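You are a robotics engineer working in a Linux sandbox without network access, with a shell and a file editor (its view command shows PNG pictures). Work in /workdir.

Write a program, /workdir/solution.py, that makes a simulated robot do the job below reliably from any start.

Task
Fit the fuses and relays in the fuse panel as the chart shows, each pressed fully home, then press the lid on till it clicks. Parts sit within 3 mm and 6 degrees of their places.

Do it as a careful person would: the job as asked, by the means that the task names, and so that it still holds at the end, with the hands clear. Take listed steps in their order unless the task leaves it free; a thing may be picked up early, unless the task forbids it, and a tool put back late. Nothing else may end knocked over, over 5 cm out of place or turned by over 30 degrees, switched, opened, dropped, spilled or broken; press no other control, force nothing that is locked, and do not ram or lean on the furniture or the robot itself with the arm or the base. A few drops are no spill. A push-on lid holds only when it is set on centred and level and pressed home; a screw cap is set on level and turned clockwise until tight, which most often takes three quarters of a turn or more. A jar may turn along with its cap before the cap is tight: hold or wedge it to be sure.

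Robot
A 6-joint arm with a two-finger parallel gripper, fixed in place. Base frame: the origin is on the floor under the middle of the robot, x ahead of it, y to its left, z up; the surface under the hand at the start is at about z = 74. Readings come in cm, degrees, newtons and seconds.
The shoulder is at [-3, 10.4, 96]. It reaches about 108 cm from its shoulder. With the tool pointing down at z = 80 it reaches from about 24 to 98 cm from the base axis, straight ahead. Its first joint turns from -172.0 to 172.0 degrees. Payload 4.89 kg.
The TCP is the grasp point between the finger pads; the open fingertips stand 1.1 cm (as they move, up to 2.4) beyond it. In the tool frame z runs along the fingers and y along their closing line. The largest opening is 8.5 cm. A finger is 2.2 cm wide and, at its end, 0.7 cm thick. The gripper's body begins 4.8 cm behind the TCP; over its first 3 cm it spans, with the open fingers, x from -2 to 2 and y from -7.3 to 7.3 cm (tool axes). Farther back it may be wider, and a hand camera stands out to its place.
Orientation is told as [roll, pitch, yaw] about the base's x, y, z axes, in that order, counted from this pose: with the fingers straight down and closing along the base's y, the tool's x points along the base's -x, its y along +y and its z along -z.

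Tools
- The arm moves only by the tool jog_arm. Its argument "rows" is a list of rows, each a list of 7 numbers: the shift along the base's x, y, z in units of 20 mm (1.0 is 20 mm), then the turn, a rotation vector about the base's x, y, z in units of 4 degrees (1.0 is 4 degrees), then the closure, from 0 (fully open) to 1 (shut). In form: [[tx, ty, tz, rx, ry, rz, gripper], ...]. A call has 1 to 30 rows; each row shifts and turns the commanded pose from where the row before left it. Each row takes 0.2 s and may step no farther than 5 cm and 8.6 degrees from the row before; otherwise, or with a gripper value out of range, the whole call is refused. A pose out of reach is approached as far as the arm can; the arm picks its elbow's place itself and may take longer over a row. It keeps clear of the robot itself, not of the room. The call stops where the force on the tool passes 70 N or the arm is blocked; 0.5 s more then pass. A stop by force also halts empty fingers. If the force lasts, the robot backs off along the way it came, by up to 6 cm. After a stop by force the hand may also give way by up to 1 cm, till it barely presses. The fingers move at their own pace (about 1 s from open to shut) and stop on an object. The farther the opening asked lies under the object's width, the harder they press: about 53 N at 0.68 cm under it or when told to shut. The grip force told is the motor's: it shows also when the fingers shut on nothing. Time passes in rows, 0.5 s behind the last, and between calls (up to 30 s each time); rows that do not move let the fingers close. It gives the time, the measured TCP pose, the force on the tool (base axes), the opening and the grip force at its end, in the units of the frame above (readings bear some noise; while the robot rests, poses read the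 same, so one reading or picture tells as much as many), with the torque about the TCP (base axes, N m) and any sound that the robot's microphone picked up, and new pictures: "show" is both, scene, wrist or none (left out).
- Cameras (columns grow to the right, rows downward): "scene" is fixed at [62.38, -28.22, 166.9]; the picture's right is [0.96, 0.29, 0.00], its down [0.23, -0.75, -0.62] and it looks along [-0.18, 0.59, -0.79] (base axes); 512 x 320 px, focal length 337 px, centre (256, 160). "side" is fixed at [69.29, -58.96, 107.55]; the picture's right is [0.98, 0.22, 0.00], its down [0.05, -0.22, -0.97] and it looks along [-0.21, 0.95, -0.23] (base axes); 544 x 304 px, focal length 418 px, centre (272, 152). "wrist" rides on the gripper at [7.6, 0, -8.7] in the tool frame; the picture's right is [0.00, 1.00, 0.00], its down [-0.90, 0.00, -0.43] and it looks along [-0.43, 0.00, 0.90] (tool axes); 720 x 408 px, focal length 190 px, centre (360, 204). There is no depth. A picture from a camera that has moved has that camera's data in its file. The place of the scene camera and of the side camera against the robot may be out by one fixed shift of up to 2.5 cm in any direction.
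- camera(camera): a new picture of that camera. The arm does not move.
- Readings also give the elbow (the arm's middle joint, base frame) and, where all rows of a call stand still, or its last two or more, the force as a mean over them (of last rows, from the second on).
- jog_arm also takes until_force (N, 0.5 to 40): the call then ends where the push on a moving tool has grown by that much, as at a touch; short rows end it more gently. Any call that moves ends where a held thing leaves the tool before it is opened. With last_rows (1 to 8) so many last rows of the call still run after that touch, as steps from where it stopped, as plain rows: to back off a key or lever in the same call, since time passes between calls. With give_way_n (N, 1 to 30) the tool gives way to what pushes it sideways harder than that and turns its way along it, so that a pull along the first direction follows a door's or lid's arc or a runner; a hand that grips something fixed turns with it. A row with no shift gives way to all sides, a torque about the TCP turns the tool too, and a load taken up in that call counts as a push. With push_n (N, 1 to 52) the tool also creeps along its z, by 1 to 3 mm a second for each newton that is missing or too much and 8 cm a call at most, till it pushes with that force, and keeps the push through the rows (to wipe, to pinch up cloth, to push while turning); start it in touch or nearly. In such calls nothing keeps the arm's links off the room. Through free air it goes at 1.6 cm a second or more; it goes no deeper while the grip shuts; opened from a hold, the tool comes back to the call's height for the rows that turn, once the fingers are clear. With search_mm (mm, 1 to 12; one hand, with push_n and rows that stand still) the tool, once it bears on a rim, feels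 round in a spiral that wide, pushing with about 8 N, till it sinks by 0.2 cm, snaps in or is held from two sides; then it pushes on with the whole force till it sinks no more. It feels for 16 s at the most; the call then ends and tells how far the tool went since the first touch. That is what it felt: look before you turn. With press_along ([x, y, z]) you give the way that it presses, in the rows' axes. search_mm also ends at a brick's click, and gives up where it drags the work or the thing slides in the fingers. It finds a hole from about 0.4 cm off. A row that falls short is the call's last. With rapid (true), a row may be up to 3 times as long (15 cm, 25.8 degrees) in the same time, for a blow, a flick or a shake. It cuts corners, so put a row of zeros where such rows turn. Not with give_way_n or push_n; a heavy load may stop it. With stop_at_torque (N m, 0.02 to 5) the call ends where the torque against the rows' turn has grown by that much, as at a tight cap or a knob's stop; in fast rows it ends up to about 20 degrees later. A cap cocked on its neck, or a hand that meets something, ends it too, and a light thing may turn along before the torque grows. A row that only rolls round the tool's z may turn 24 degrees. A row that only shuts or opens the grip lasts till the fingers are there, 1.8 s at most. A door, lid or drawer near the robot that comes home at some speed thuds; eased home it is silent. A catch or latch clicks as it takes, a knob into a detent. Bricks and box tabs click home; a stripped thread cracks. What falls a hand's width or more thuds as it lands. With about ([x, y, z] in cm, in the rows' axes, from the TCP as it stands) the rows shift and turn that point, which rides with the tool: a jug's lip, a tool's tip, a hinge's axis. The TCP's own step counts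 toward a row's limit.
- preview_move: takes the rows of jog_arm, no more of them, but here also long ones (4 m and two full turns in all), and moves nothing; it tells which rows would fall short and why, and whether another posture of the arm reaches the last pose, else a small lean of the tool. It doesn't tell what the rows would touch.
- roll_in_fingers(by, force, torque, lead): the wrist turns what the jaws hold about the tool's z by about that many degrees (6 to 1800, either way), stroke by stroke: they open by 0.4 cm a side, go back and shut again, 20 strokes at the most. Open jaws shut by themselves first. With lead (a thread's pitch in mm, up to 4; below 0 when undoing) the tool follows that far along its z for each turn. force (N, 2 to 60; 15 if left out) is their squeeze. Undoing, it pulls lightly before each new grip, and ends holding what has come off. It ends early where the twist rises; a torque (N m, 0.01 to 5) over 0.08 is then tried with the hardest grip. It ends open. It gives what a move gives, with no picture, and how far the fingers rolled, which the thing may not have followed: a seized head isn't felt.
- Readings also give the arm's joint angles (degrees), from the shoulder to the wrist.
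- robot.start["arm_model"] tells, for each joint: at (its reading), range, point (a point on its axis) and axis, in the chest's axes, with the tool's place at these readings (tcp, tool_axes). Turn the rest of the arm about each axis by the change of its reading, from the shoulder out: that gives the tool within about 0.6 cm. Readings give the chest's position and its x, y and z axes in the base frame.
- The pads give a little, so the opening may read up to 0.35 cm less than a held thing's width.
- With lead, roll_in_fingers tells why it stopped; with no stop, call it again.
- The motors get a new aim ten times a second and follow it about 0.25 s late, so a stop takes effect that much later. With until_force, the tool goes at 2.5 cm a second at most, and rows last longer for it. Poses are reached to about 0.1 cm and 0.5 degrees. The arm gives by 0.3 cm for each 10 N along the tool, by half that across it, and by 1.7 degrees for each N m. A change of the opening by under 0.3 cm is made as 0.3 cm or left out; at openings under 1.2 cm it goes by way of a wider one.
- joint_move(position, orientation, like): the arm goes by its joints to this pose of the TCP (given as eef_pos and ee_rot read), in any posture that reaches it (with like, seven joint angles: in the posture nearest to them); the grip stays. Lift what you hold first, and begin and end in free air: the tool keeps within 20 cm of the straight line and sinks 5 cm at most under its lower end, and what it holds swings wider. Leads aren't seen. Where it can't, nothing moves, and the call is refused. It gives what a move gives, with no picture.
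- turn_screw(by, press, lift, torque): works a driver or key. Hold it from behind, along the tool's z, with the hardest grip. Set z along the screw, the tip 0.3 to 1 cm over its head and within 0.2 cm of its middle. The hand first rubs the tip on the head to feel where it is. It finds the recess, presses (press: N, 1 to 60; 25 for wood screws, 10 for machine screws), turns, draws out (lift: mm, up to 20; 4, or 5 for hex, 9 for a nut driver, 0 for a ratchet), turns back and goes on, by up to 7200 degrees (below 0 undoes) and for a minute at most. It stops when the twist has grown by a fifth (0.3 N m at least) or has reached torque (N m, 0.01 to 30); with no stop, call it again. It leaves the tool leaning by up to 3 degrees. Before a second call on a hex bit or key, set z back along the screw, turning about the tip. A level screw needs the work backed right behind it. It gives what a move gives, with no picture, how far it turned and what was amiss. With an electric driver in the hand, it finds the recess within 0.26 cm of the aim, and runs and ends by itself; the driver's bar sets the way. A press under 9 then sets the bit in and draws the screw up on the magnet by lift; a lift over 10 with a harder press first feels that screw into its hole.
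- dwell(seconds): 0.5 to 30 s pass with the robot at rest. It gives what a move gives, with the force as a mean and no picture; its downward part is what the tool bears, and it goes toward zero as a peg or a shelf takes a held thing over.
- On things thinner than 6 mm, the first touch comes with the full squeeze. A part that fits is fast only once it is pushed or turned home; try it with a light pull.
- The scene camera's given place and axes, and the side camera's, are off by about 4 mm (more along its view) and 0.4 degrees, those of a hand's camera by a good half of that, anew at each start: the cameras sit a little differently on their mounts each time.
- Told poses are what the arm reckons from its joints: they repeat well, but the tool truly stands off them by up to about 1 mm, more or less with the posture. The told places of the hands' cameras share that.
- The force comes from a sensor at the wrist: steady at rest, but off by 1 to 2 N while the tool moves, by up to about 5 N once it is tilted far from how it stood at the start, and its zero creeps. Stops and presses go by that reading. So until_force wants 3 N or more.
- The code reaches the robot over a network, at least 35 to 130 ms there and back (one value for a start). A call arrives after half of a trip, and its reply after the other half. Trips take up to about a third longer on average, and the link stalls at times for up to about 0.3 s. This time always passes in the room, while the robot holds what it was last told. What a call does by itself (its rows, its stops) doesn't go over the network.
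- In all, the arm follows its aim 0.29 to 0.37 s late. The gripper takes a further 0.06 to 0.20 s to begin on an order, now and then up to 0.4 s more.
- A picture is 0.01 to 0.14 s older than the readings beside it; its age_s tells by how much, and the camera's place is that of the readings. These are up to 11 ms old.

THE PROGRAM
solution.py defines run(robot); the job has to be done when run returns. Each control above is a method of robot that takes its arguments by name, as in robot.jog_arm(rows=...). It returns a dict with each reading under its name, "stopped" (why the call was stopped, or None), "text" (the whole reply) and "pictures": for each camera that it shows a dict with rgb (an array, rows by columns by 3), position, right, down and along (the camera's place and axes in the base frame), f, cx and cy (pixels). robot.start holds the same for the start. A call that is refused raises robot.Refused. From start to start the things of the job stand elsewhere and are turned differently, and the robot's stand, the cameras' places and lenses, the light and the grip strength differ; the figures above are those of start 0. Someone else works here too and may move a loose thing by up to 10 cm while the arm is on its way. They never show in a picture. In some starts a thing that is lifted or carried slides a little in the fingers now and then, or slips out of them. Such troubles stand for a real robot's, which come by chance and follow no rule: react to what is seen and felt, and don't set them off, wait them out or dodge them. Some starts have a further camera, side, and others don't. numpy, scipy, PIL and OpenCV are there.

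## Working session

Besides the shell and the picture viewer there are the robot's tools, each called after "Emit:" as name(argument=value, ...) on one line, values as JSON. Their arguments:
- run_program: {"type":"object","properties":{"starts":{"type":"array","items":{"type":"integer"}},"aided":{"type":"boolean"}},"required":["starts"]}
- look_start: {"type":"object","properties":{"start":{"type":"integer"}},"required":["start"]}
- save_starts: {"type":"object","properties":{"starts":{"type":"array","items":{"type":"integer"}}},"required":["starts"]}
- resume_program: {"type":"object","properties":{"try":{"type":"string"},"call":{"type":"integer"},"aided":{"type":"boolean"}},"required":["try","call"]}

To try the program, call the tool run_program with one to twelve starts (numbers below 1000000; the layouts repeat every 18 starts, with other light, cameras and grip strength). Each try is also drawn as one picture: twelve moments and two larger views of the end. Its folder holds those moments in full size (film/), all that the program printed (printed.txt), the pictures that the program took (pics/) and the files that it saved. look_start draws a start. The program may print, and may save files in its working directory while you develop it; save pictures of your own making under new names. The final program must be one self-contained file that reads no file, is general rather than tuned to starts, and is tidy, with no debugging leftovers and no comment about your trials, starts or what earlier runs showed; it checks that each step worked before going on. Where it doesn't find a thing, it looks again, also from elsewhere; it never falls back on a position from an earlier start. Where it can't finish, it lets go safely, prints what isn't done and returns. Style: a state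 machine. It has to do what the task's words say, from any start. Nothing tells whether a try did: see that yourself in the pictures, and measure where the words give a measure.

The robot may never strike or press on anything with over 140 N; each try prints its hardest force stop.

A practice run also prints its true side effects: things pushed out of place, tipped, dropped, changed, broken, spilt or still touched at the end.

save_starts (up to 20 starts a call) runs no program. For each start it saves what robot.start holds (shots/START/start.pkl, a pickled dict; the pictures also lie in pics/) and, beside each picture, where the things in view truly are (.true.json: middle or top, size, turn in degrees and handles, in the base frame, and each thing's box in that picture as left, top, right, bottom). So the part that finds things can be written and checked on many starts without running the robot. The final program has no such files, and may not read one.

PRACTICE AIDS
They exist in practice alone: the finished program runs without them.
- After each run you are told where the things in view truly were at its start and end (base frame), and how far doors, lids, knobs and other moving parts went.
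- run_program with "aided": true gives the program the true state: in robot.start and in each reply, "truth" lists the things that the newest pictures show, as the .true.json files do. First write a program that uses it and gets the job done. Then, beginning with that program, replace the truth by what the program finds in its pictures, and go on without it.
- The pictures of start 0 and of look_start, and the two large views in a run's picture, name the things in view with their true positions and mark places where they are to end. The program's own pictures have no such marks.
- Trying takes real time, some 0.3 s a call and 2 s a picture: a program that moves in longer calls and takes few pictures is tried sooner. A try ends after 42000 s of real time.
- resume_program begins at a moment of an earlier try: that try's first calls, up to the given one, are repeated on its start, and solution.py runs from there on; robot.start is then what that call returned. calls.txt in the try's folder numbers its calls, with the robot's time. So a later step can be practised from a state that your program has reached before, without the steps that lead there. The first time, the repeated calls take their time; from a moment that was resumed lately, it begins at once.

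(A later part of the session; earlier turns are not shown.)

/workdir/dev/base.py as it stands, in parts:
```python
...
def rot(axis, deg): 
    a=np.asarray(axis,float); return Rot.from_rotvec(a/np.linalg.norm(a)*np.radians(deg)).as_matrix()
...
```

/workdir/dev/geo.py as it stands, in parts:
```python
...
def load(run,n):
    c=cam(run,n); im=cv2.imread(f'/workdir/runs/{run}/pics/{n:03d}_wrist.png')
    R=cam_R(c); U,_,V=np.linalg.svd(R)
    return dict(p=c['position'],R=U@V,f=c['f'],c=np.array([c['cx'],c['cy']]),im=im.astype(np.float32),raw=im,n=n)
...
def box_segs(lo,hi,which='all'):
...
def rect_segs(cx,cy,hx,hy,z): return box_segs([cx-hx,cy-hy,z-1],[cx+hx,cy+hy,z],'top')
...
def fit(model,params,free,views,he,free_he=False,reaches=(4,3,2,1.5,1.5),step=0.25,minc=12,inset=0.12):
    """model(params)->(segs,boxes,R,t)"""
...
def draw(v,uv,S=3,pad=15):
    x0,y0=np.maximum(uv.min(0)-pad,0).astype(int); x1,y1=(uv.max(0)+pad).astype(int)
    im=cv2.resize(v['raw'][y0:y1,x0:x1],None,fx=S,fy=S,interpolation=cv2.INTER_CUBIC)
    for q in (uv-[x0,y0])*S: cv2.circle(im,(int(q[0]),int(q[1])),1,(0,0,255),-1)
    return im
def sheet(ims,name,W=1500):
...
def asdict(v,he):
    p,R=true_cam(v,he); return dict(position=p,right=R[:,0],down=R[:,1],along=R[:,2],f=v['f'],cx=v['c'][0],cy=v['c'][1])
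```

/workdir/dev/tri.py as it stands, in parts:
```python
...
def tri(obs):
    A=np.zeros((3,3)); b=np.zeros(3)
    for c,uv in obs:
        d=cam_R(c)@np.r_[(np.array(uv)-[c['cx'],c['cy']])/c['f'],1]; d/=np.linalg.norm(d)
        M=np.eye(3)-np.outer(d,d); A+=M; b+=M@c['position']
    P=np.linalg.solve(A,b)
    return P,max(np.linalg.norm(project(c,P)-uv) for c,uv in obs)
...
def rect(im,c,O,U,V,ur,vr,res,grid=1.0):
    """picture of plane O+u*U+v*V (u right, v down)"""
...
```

View /workdir/v/a.png

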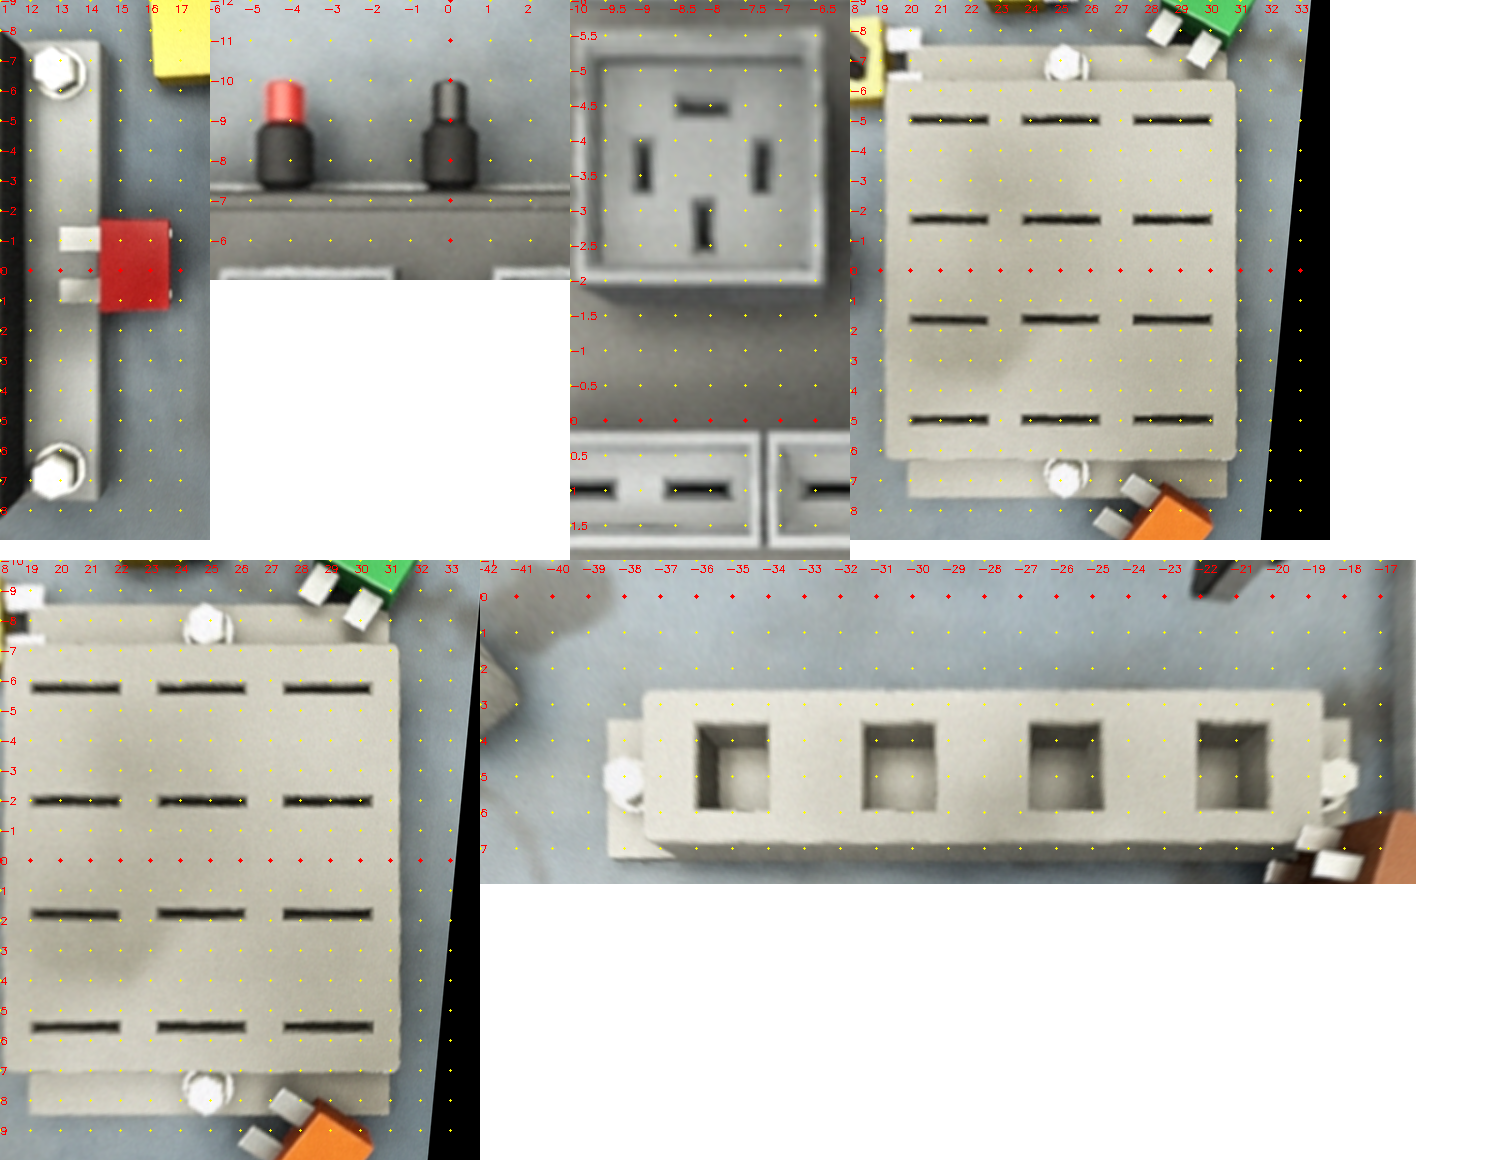

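```bash
cd /workdir/dev; cat > g_rest.py <<'EOF'
from geo import *
pp,he=pickle.load(open('panel.pkl','rb'))
Rp=rot([0,0,1],pp['yaw']); O=np.array([pp['x'],pp['y'],74.])
A=lambda *n:[load('004_start0',k) for k in n]; B_=lambda *n:[load('003_start0',k) for k in n]
out=[]
def bx(S,B,c,h,z0,z1,which='nobottom'):
    lo,hi=[c[0]-h[0],c[1]-h[1],z0],[c[0]+h[0],c[1]+h[1],z1]; B.append((lo,hi)); S.extend(box_segs(lo,hi,which))
def plate(p):
    S=[];B=[([-12.1,-7.1,0],[12.1,7.1,2]),([-11.7,-6.7,0],[11.7,6.7,2.9]),([-10.8,-5.4,0],[10.8,5.4,4.7])]
    bx(S,B,(0,0),(p['hx'],p['hy']),0,p['h']); return S,B,Rp,O
p,_,o=fit(plate,dict(hx=14.3,hy=7.6,h=0.3),['hx','hy','h'],A(3,14,18,22,27,31,35,39,43)+B_(7,14,18,22,42),he,reaches=(3,2,1.5))
def frack(p):
    S=[];B=[]
    bx(S,B,(0,0),(p['hx'],p['hy']),p['fz'],p['h']); bx(S,B,(0,0),(p['fx'],p['fy']),0,p['fz'],'top')
    for i in range(3):
        for j in range(4): S.extend(rect_segs((i-1)*p['px'],(j-1.5)*p['py'],p['sx'],p['sy'],p['h']))
    return S,B,Rp@rot([0,0,1],p['yaw']),O+Rp@[p['x'],p['y'],0]
p=dict(x=25,y=0,yaw=0,hx=5.85,hy=6.3,h=2.0,fx=5.9,fy=8.5,fz=0.3,px=3.7,py=3.35,sx=1.3,sy=0.13)
p,_,o=fit(frack,p,list(p),A(39,43,47)+B_(14,18),he,reaches=(3,2,1.5,1.5)); out.append(draw(*o[1],S=2))
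def rrack(p):
    S=[];B=[]
    bx(S,B,(0,0),(p['hx'],p['hy']),p['fz'],p['h']); bx(S,B,(0,0),(p['fx'],p['fy']),0,p['fz'],'top')
    for i in range(4): S.extend(rect_segs((i-1.5)*p['px'],p['py'],p['sx'],p['sy'],p['h']))
    return S,B,Rp@rot([0,0,1],p['yaw']),O+Rp@[p['x'],p['y'],0]
p=dict(x=-28,y=-4.7,yaw=0,hx=9.4,hy=2.1,h=2.0,fx=11.6,fy=2.1,fz=0.3,px=4.63,py=0,sx=1.,sy=1.22)
p,_,o=fit(rrack,p,list(p),A(51,55)+B_(22,26,30),he,reaches=(5,3,2,1.5,1.5)); out.append(draw(*o[0],S=2))
def lid(p):
    S=[];B=[]
    bx(S,B,(0,0),(p['hx'],p['hy']),p['z0'],p['h'],'all'); bx(S,B,(p['rx0'],p['ry0']),(p['rx'],p['ry']),p['h'],p['rh'])
    return S,B,rot([0,0,1],p['yaw']),np.array([p['x'],p['y'],74])
p=dict(x=35.5,y=77.0,yaw=-67.5,hx=12.1,hy=7.1,z0=0,h=5.3,rx0=0,ry0=0,rx=3,ry=0.5,rh=7)
V=A(58,62,51,55)+B_(22,39,42)
p,_,o=fit(lid,p,['x','y','yaw','h'],V,he,reaches=(10,6,4,3))
p,_,o=fit(lid,p,list(p),V,he,reaches=(5,4,3,2,1.5,1.5)); out+= [draw(*o[k],S=2) for k in (0,1)]
sheet(out,'/workdir/v/a.png')
EOF
python3 g_rest.py
```

```text
n 1221 mad 0.217 {'hx': 14.475, 'hy': 7.476, 'h': 0.665} he [ 0.002 -0.124  0.414 -0.007  0.056  0.162]
n 2351 mad 0.254 {'x': 24.988, 'y': 0.01, 'yaw': 0.007, 'hx': 5.961, 'hy': 6.441, 'h': 1.716, 'fx': 5.983, 'fy': 8.475, 'fz': 0.33, 'px': 4.233, 'py': 3.389, 'sx': 1.363, 'sy': 0.125} he [ 0.002 -0.124  0.414 -0.007  0.056  0.162]
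n 1587 mad 0.232 {'x': -27.981, 'y': -4.515, 'yaw': 0.007, 'hx': 9.768, 'hy': 2.199, 'h': 1.581, 'fx': 11.792, 'fy': 2.225, 'fz': 0.303, 'px': 4.784, 'py': -0.003, 'sx': 1.023, 'sy': 1.239} he [ 0.002 -0.124  0.414 -0.007  0.056  0.162]
n 1119 mad 0.229 {'x': 35.809, 'y': 77.011, 'yaw': -67.712, 'h': 5.373} he [ 0.002 -0.124  0.414 -0.007  0.056  0.162]
n 1102 mad 0.213 {'x': 35.814, 'y': 76.996, 'yaw': -67.72, 'hx': 12.078, 'hy': 7.098, 'z0': -0.007, 'h': 5.386, 'rx0': -0.159, 'ry0': 0.007, 'rx': 2.977, 'ry': 0.48, 'rh': 6.656} he [ 0.002 -0.124  0.414 -0.007  0.056  0.162]
```

View /workdir/v/a.png

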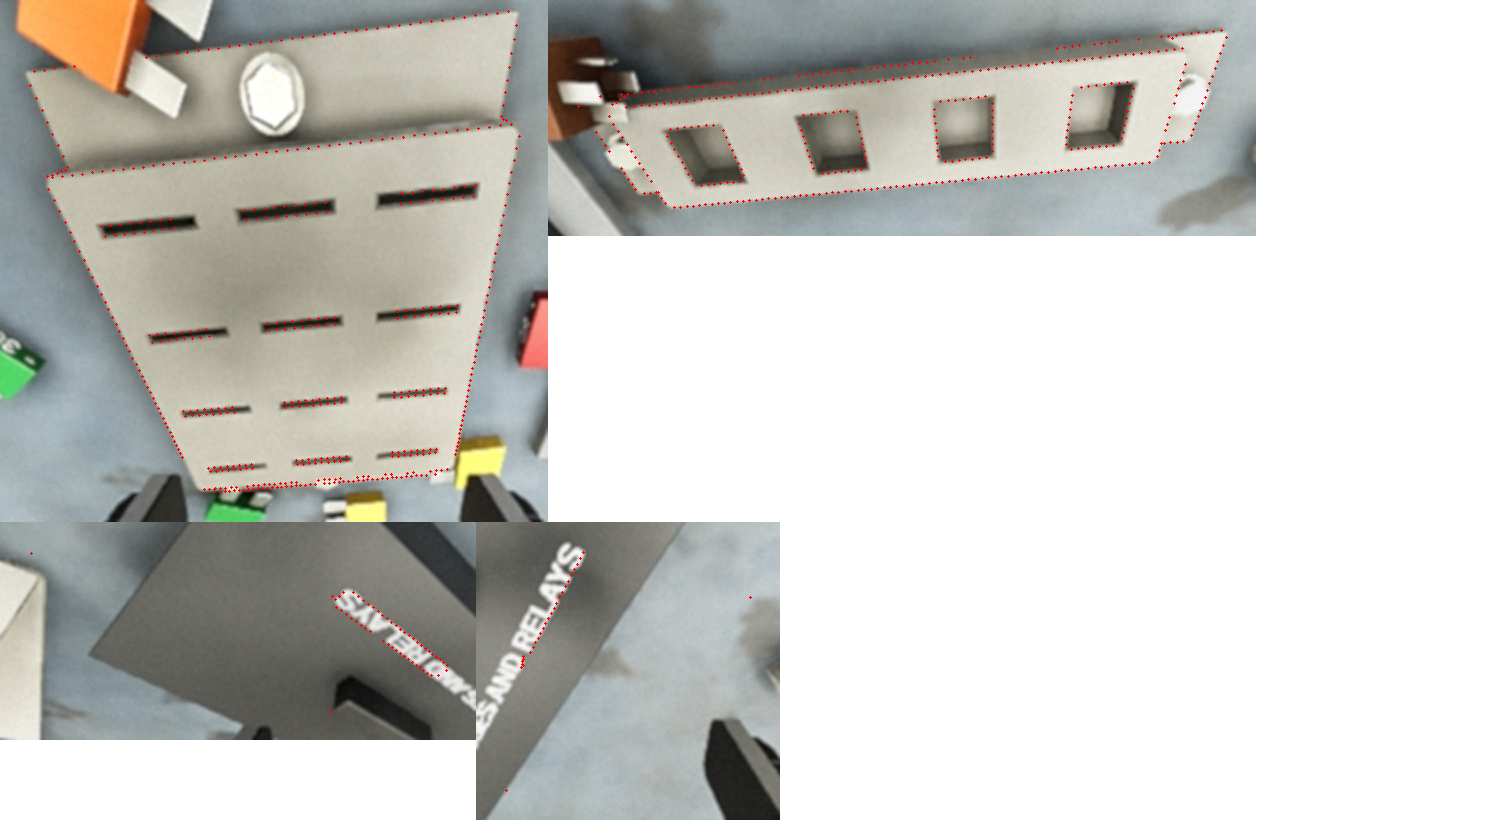

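```bash
cd /workdir; ls runs/004_start0/film; python3 - <<'EOF'
import cv2,glob,numpy as np
fs=sorted(glob.glob('runs/004_start0/film/*.png'))
ims=[cv2.imread(f) for f in fs]; print(ims[0].shape)
h,w=ims[0].shape[:2]
ims=[i[:int(h*0.6),int(w*0.25):int(w*0.8)] for i in ims]
cv2.imwrite('v/a.png',np.vstack([np.hstack(ims[i*4:i*4+4]) for i in range(3)]))
EOF
```

```text
00_0s.png
01_11s.png
02_23s.png
03_34s.png
04_45s.png
05_56s.png
06_68s.png
07_80s.png
08_91s.png
09_103s.png
10_118s.png
11_127s.png
(400, 640, 3)
```

View /workdir/v/a.png

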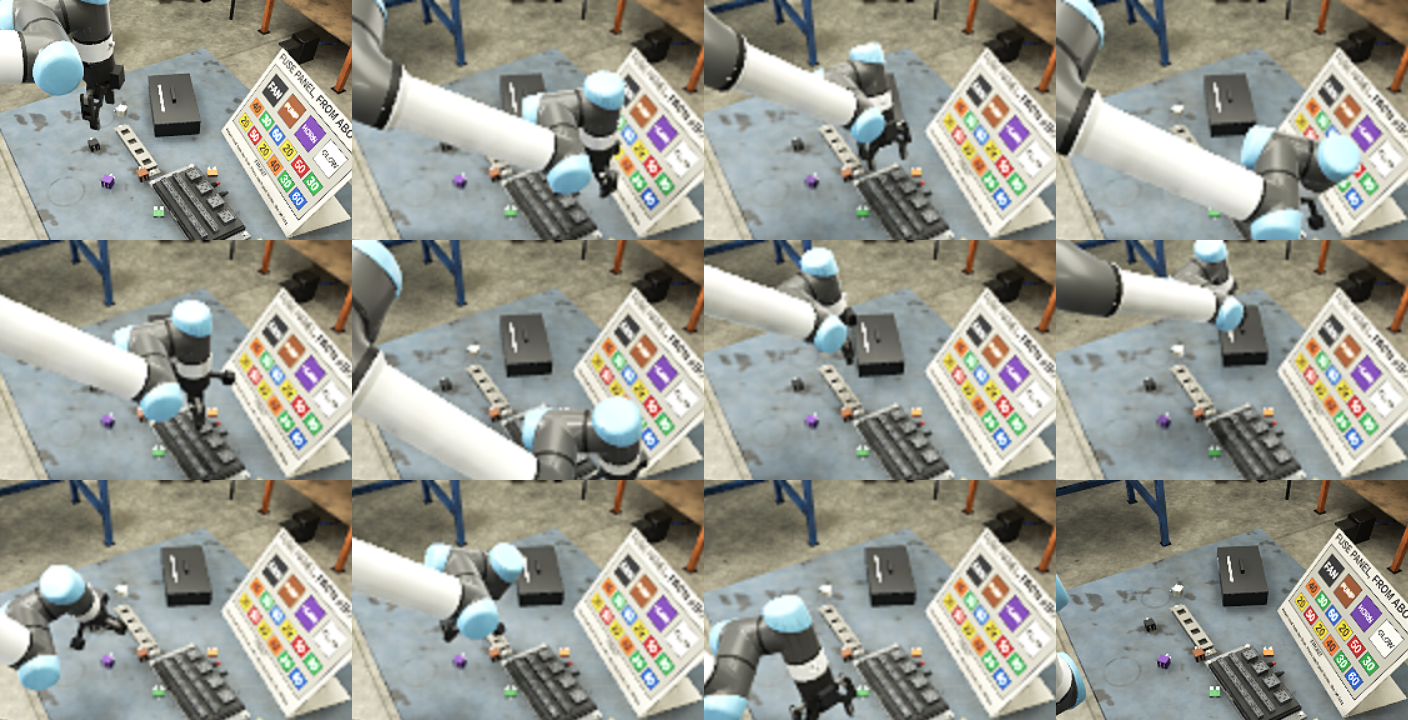

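```bash
cd /workdir/dev; cat > g_parts.py <<'EOF'
from geo import *
pp,he=pickle.load(open('panel.pkl','rb'))
A=lambda *n:[load('004_start0',k) for k in n]; B_=lambda *n:[load('003_start0',k) for k in n]
out=[]
def bx(S,B,c,h,z0,z1,which='all'):
    lo,hi=[c[0]-h[0],c[1]-h[1],z0],[c[0]+h[0],c[1]+h[1],z1]; B.append((lo,hi)); S.extend(box_segs(lo,hi,which))
for v in A(58,62):
    out.append(rect(v['raw'],asdict(v,he),[39,80,79.4],[0,-1,0],[-1,0,0],(-16,16),(-14,14),1/18,2))
for v in A(66,70,75): out.append(cv2.resize(v['raw'][110:290,290:430],None,fx=2.5,fy=2.5,interpolation=cv2.INTER_CUBIC))
for v in A(81,85): out.append(cv2.resize(v['raw'][130:270,290:430],None,fx=3,fy=3,interpolation=cv2.INTER_CUBIC))
sheet(out,'/workdir/v/a.png')
EOF
python3 g_parts.py
```

```text
(no output)
```

View /workdir/v/a.png

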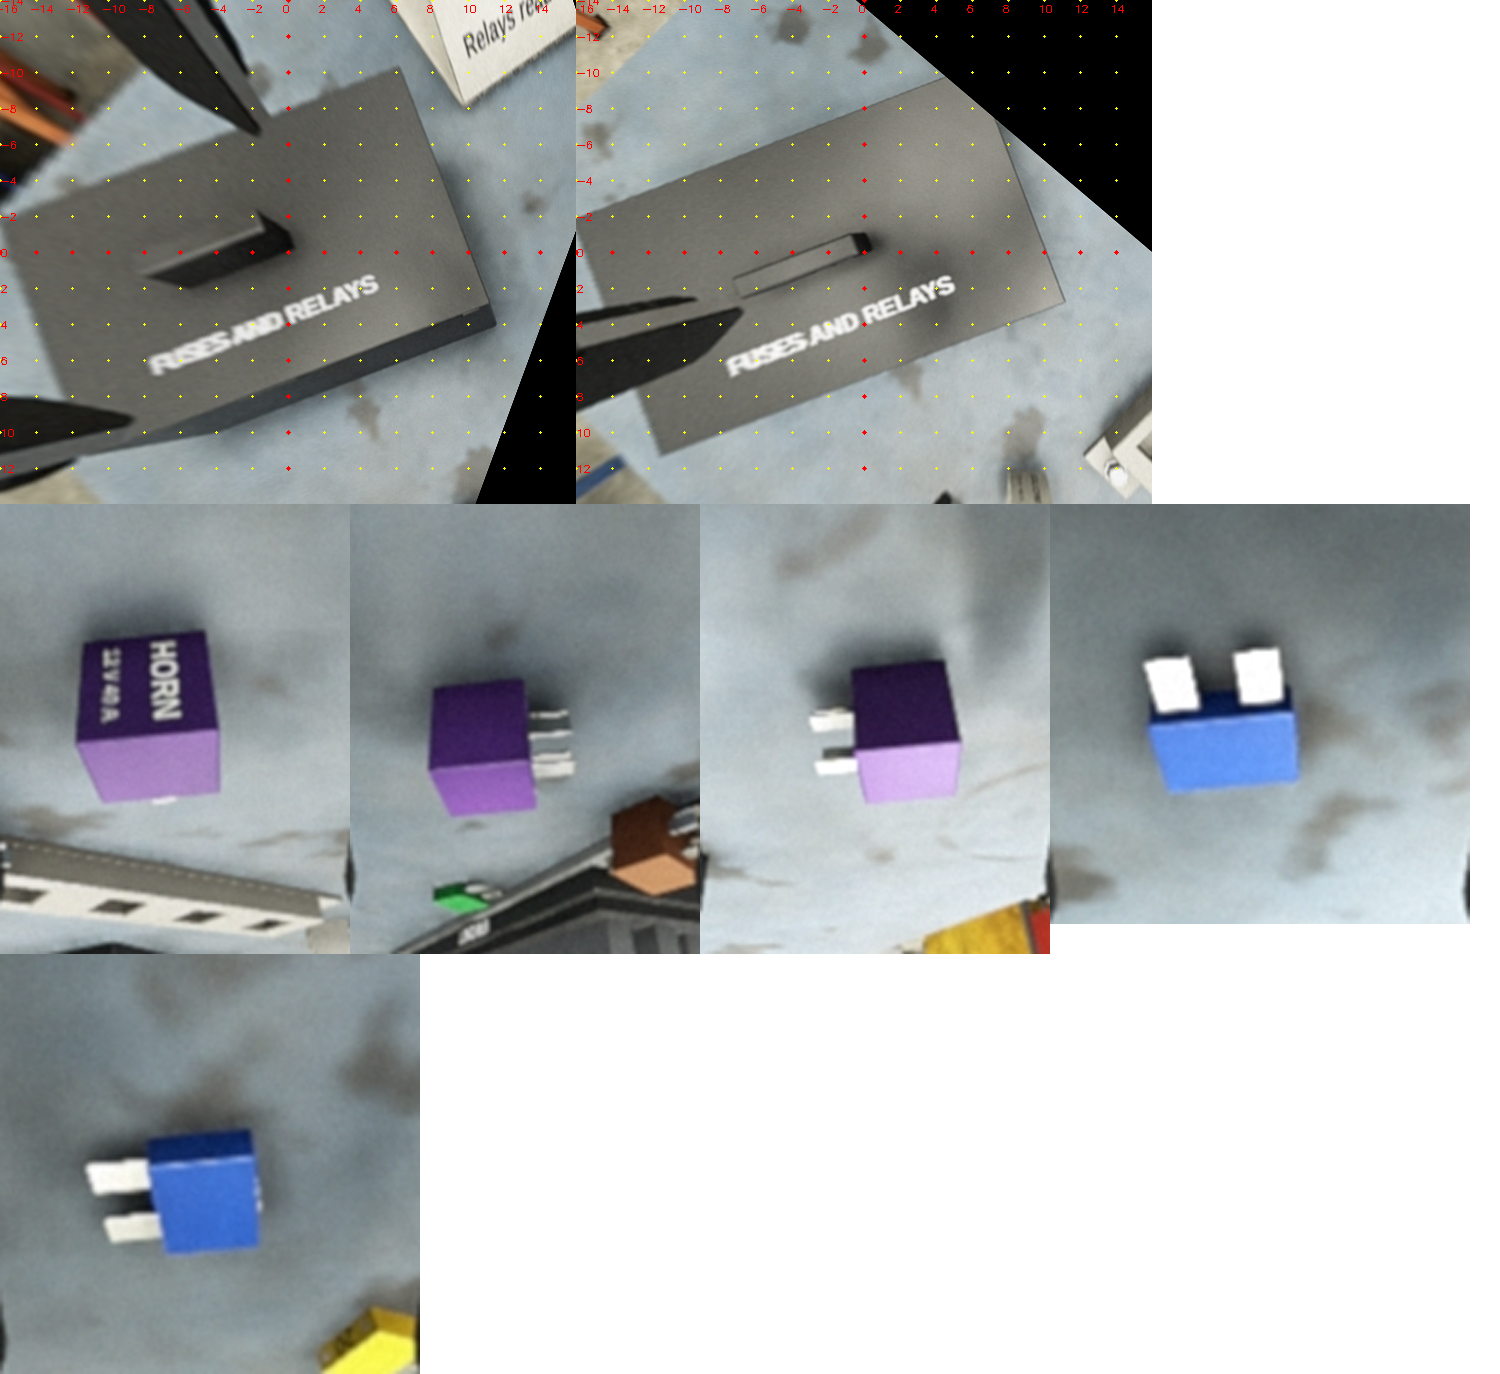

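```bash
cd /workdir/dev; cat > g_parts2.py <<'EOF'
from geo import *
pp,he=pickle.load(open('panel.pkl','rb'))
A=lambda *n:[load('004_start0',k) for k in n]; B_=lambda *n:[load('003_start0',k) for k in n]
out=[]
def bx(S,B,c,h,z0,z1,which='all'):
    lo,hi=[c[0]-h[0],c[1]-h[1],z0],[c[0]+h[0],c[1]+h[1],z1]; B.append((lo,hi)); S.extend(box_segs(lo,hi,which))
def lid(p):
    S=[];B=[]
    bx(S,B,(0,0),(p['hx'],p['hy']),p['z0'],p['h'],'all'); bx(S,B,(p['rx0'],p['ry0']),(p['rx'],p['ry']),p['h'],p['rh'],'nobottom')
    return S,B,rot([0,0,1],p['yaw']),np.array([p['x'],p['y'],74])
p=dict(x=38.5,y=82.6,yaw=-69.5,hx=12.1,hy=7.1,z0=0,h=5.39,rx0=0,ry0=0,rx=3,ry=0.5,rh=7.2)
V=A(58,62)
p,_,o=fit(lid,p,['x','y','yaw'],V,he,reaches=(10,6,4,3))
p,_,o=fit(lid,p,['x','y','yaw','h','rx','ry','rh','rx0','ry0'],V,he,reaches=(5,4,3,2,1.5,1.5)); out+= [draw(*o[k],S=2) for k in (0,)]
def fuse(p):
    S=[];B=[]
    bx(S,B,(0,0),(p['hx'],p['hy']),0,p['h'])
    for s in (-1,1): bx(S,B,(s*p['bo'],0),(p['bw'],0.04),-p['bl'],0,'all')
    return S,B,rot([0,0,1],p['yaw'])@rot([1,0,0],90),np.array([p['x'],p['y'],p['z']])
p=dict(x=41.48,y=15.6,z=74.445,yaw=151,hx=1.46,hy=0.445,h=2.16,bo=0.82,bw=0.4,bl=1.27)
V=A(81,85)+B_(43)
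p,_,o=fit(fuse,p,['x','y','yaw'],V,he,reaches=(6,4,3),step=0.1)
p,_,o=fit(fuse,p,list(p),V,he,reaches=(3,2,1.5),step=0.1); out+= [draw(*k,S=4) for k in o]
def relay(p):
    S=[];B=[]
    bx(S,B,(0,0),(p['hx'],p['hy']),0,p['h'])
    for c in ((-p['px'],0),(p['px'],0),(0,-p['pf'])): bx(S,B,c,(0.04,p['pw']),-p['bl'],0)
    bx(S,B,(0,p['pb']),(p['pw'],0.04),-p['bl'],0)
    return S,B,rot([0,0,1],p['yaw'])@rot([0,1,0],-90)@rot([0,0,1],180),np.array([p['x'],p['y'],p['z']])
p=dict(x=26.97,y=42.1,z=75.4,yaw=84,hx=1.4,hy=1.4,h=2.6,px=0.84,pf=0.84,pb=0.84,pw=0.315,bl=1.15)
V=A(66,70,75)+B_(26,30)
p,_,o=fit(relay,p,['x','y','yaw'],V,he,reaches=(6,4,3),step=0.1)
p,_,o=fit(relay,p,list(p),V,he,reaches=(3,2,1.5),step=0.1); out+= [draw(*k,S=4) for k in o]
sheet(out,'/workdir/v/a.png')
EOF
python3 g_parts2.py
```

```text
n 730 mad 0.387 {'x': 38.469, 'y': 82.583, 'yaw': -69.078} he [ 0.002 -0.124  0.414 -0.007  0.056  0.162]
n 732 mad 0.117 {'x': 38.487, 'y': 82.577, 'yaw': -69.053, 'h': 5.324, 'rx': 3.136, 'ry': 0.477, 'rh': 7.016, 'rx0': -0.025, 'ry0': -0.006} he [ 0.002 -0.124  0.414 -0.007  0.056  0.162]
n 666 mad 0.554 {'x': 41.352, 'y': 15.647, 'yaw': 151.094} he [ 0.002 -0.124  0.414 -0.007  0.056  0.162]
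n 673 mad 0.201 {'x': 41.378, 'y': 15.639, 'z': 74.402, 'yaw': 150.85, 'hx': 1.438, 'hy': 0.383, 'h': 2.098, 'bo': 0.829, 'bw': 0.42, 'bl': 1.252} he [ 0.002 -0.124  0.414 -0.007  0.056  0.162]
n 1236 mad 0.663 {'x': 26.943, 'y': 42.177, 'yaw': 84.448} he [ 0.002 -0.124  0.414 -0.007  0.056  0.162]
n 1241 mad 0.234 {'x': 26.948, 'y': 42.137, 'z': 75.34, 'yaw': 83.994, 'hx': 1.348, 'hy': 1.37, 'h': 2.531, 'px': 0.861, 'pf': 0.808, 'pb': 0.93, 'pw': 0.314, 'bl': 1.154} he [ 0.002 -0.124  0.414 -0.007  0.056  0.162]
```

View /workdir/v/a.png

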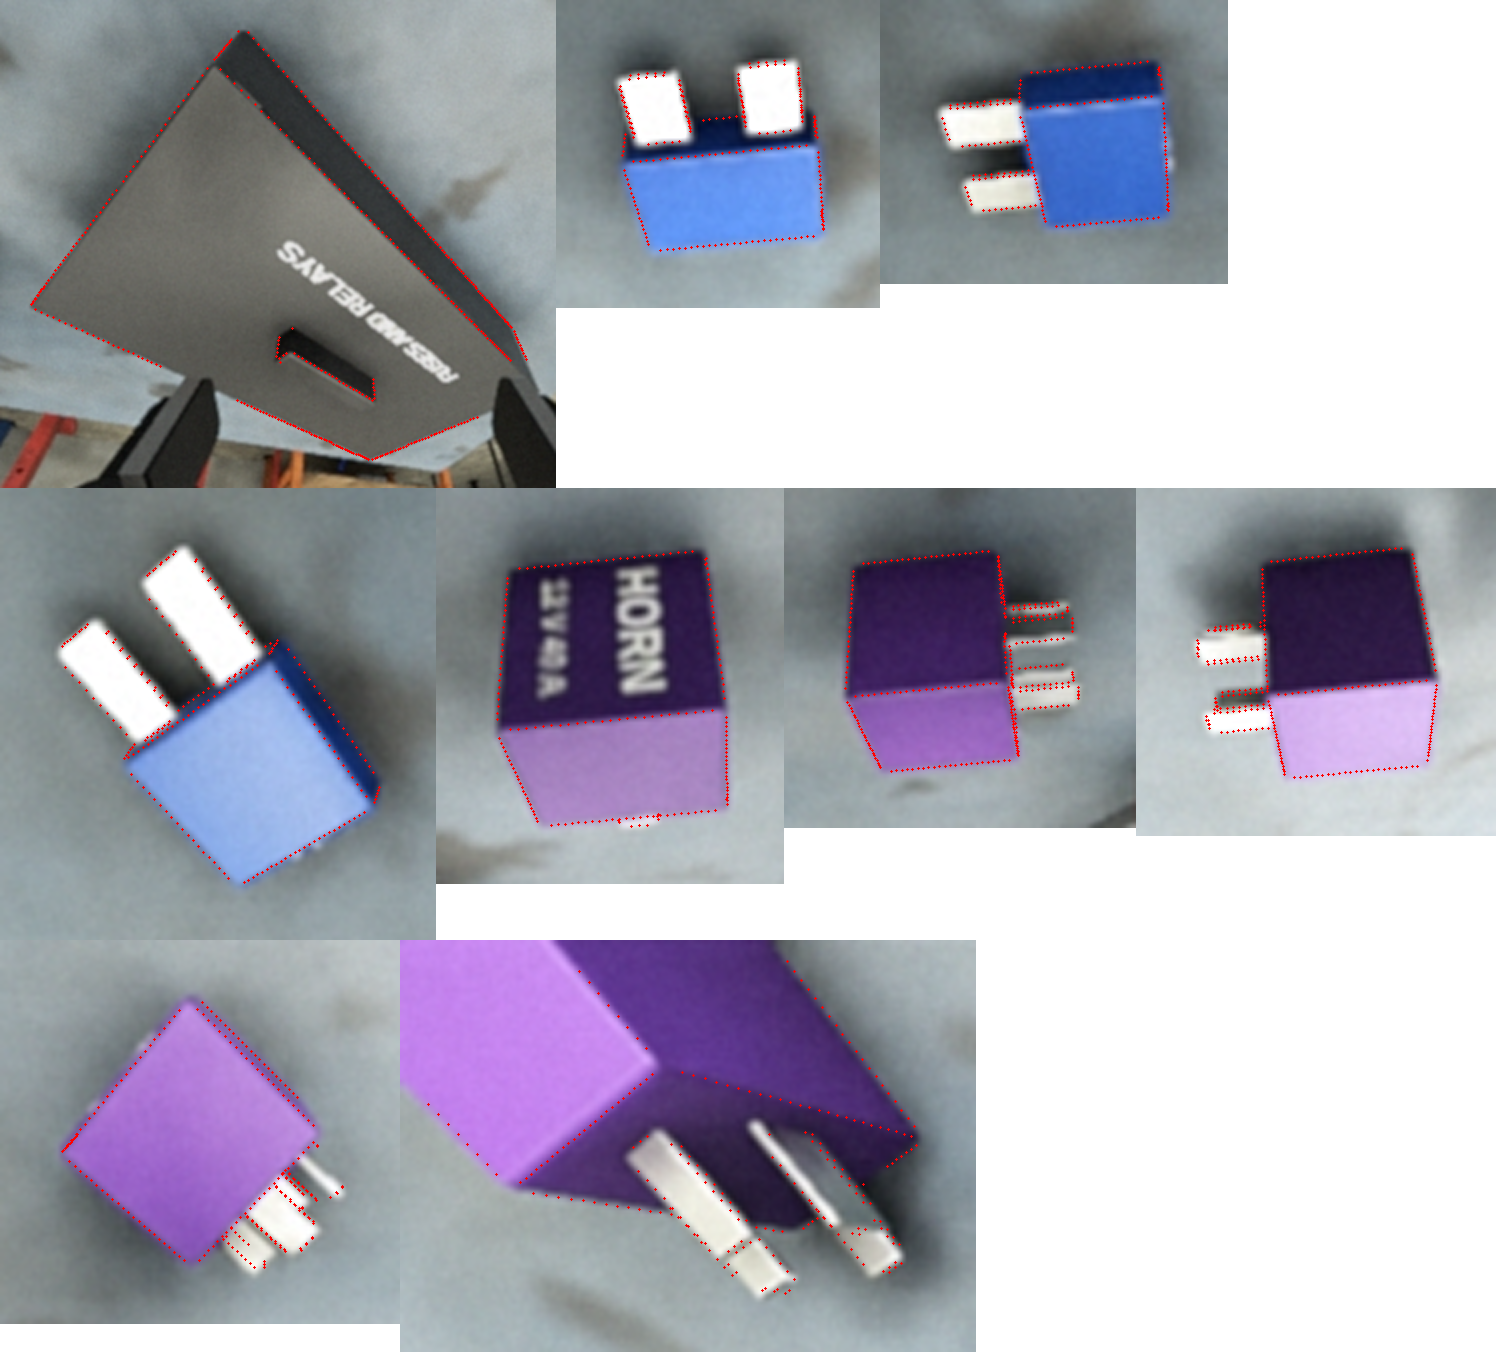

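```bash
cd /workdir/dev; cat > g_chart.py <<'EOF'
from geo import *
pp,he=pickle.load(open('panel.pkl','rb'))
A=lambda *n:[load('004_start0',k) for k in n]; B_=lambda *n:[load('003_start0',k) for k in n]
def frame(p): return rot([0,0,1],p['yaw'])@rot([1,0,0],p['lean']),np.array([p['x'],p['y'],p['z']])
def chart(p):
    R,t=frame(p); S=rect_segs(0,p['H']/2,p['W']/2,p['H']/2,0)
    if 'fx' in p:
        for i in range(6):
            for y in (p['y1'],p['y2']): S+=rect_segs((i-2.5)*p['fx'],y,p['fw'],p['fh'],0)
        for i in range(4): S+=rect_segs((i-1.5)*p['rx'],p['y3'],p['rw'],p['rh'],0)
    return S,[],R,t
V=A(14,18,27,3,22,31,43)+B_(42,39,14,3)
p=dict(x=65.2,y=54.0,z=74.4,yaw=-55,lean=60,W=42,H=30)
c=asdict(V[7],he); s=pickle.load(open('/workdir/shots/0/start.pkl','rb'))['pictures']['scene']
for nm,a,b in (('TR',(613,590),(1291,368)),('BR',(598,329),(1078,568)),('BL',(980,321),(916,316))):
    print(nm,tri([(c,np.array(a)/2),(s,np.array(b)/3)]))
p,_,o=fit(chart,p,list(p),V,he,reaches=(12,10,6,4,3,2),step=0.5)
R,t=frame(p)
out=[rect(V[7]['raw'],asdict(V[7],he),t,R[:,0],-R[:,1],(-23,23),(-33,2),1/22,2),draw(*o[7],S=2)]
p.update(fx=5.8,y1=8.7,y2=14.4,fw=2.6,fh=1.95,rx=8.7,y3=21,rw=3.4,rh=3.0)
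p,_,o=fit(chart,p,list(p),V,he,reaches=(6,4,3,2),step=0.5); out.append(draw(*o[7],S=2))
sheet(out,'/workdir/v/a.png')
EOF
python3 g_chart.py
```

```text
TR (array([ 88.93671866,  46.09460033, 101.06735988]), np.float64(4.5613201968872366))
BR (array([76.51436532, 37.48107036, 75.68732101]), np.float64(5.038482916957577))
BL (array([52.69523328, 71.89694871, 75.10474792]), np.float64(5.3741104722635775))
n 843 mad 0.165 {'x': 65.272, 'y': 54.111, 'z': 74.425, 'yaw': -54.82, 'lean': 60.219, 'W': 42.075, 'H': 30.052} he [ 0.002 -0.124  0.414 -0.007  0.056  0.162]
n 2221 mad 0.192 {'x': 65.273, 'y': 54.111, 'z': 74.423, 'yaw': -54.793, 'lean': 59.962, 'W': 42.06, 'H': 30.136, 'fx': 6.039, 'y1': 8.566, 'y2': 14.118, 'fw': 2.63, 'fh': 1.704, 'rx': 8.982, 'y3': 21.188, 'rw': 3.53, 'rh': 3.224} he [ 0.002 -0.124  0.414 -0.007  0.056  0.162]
```

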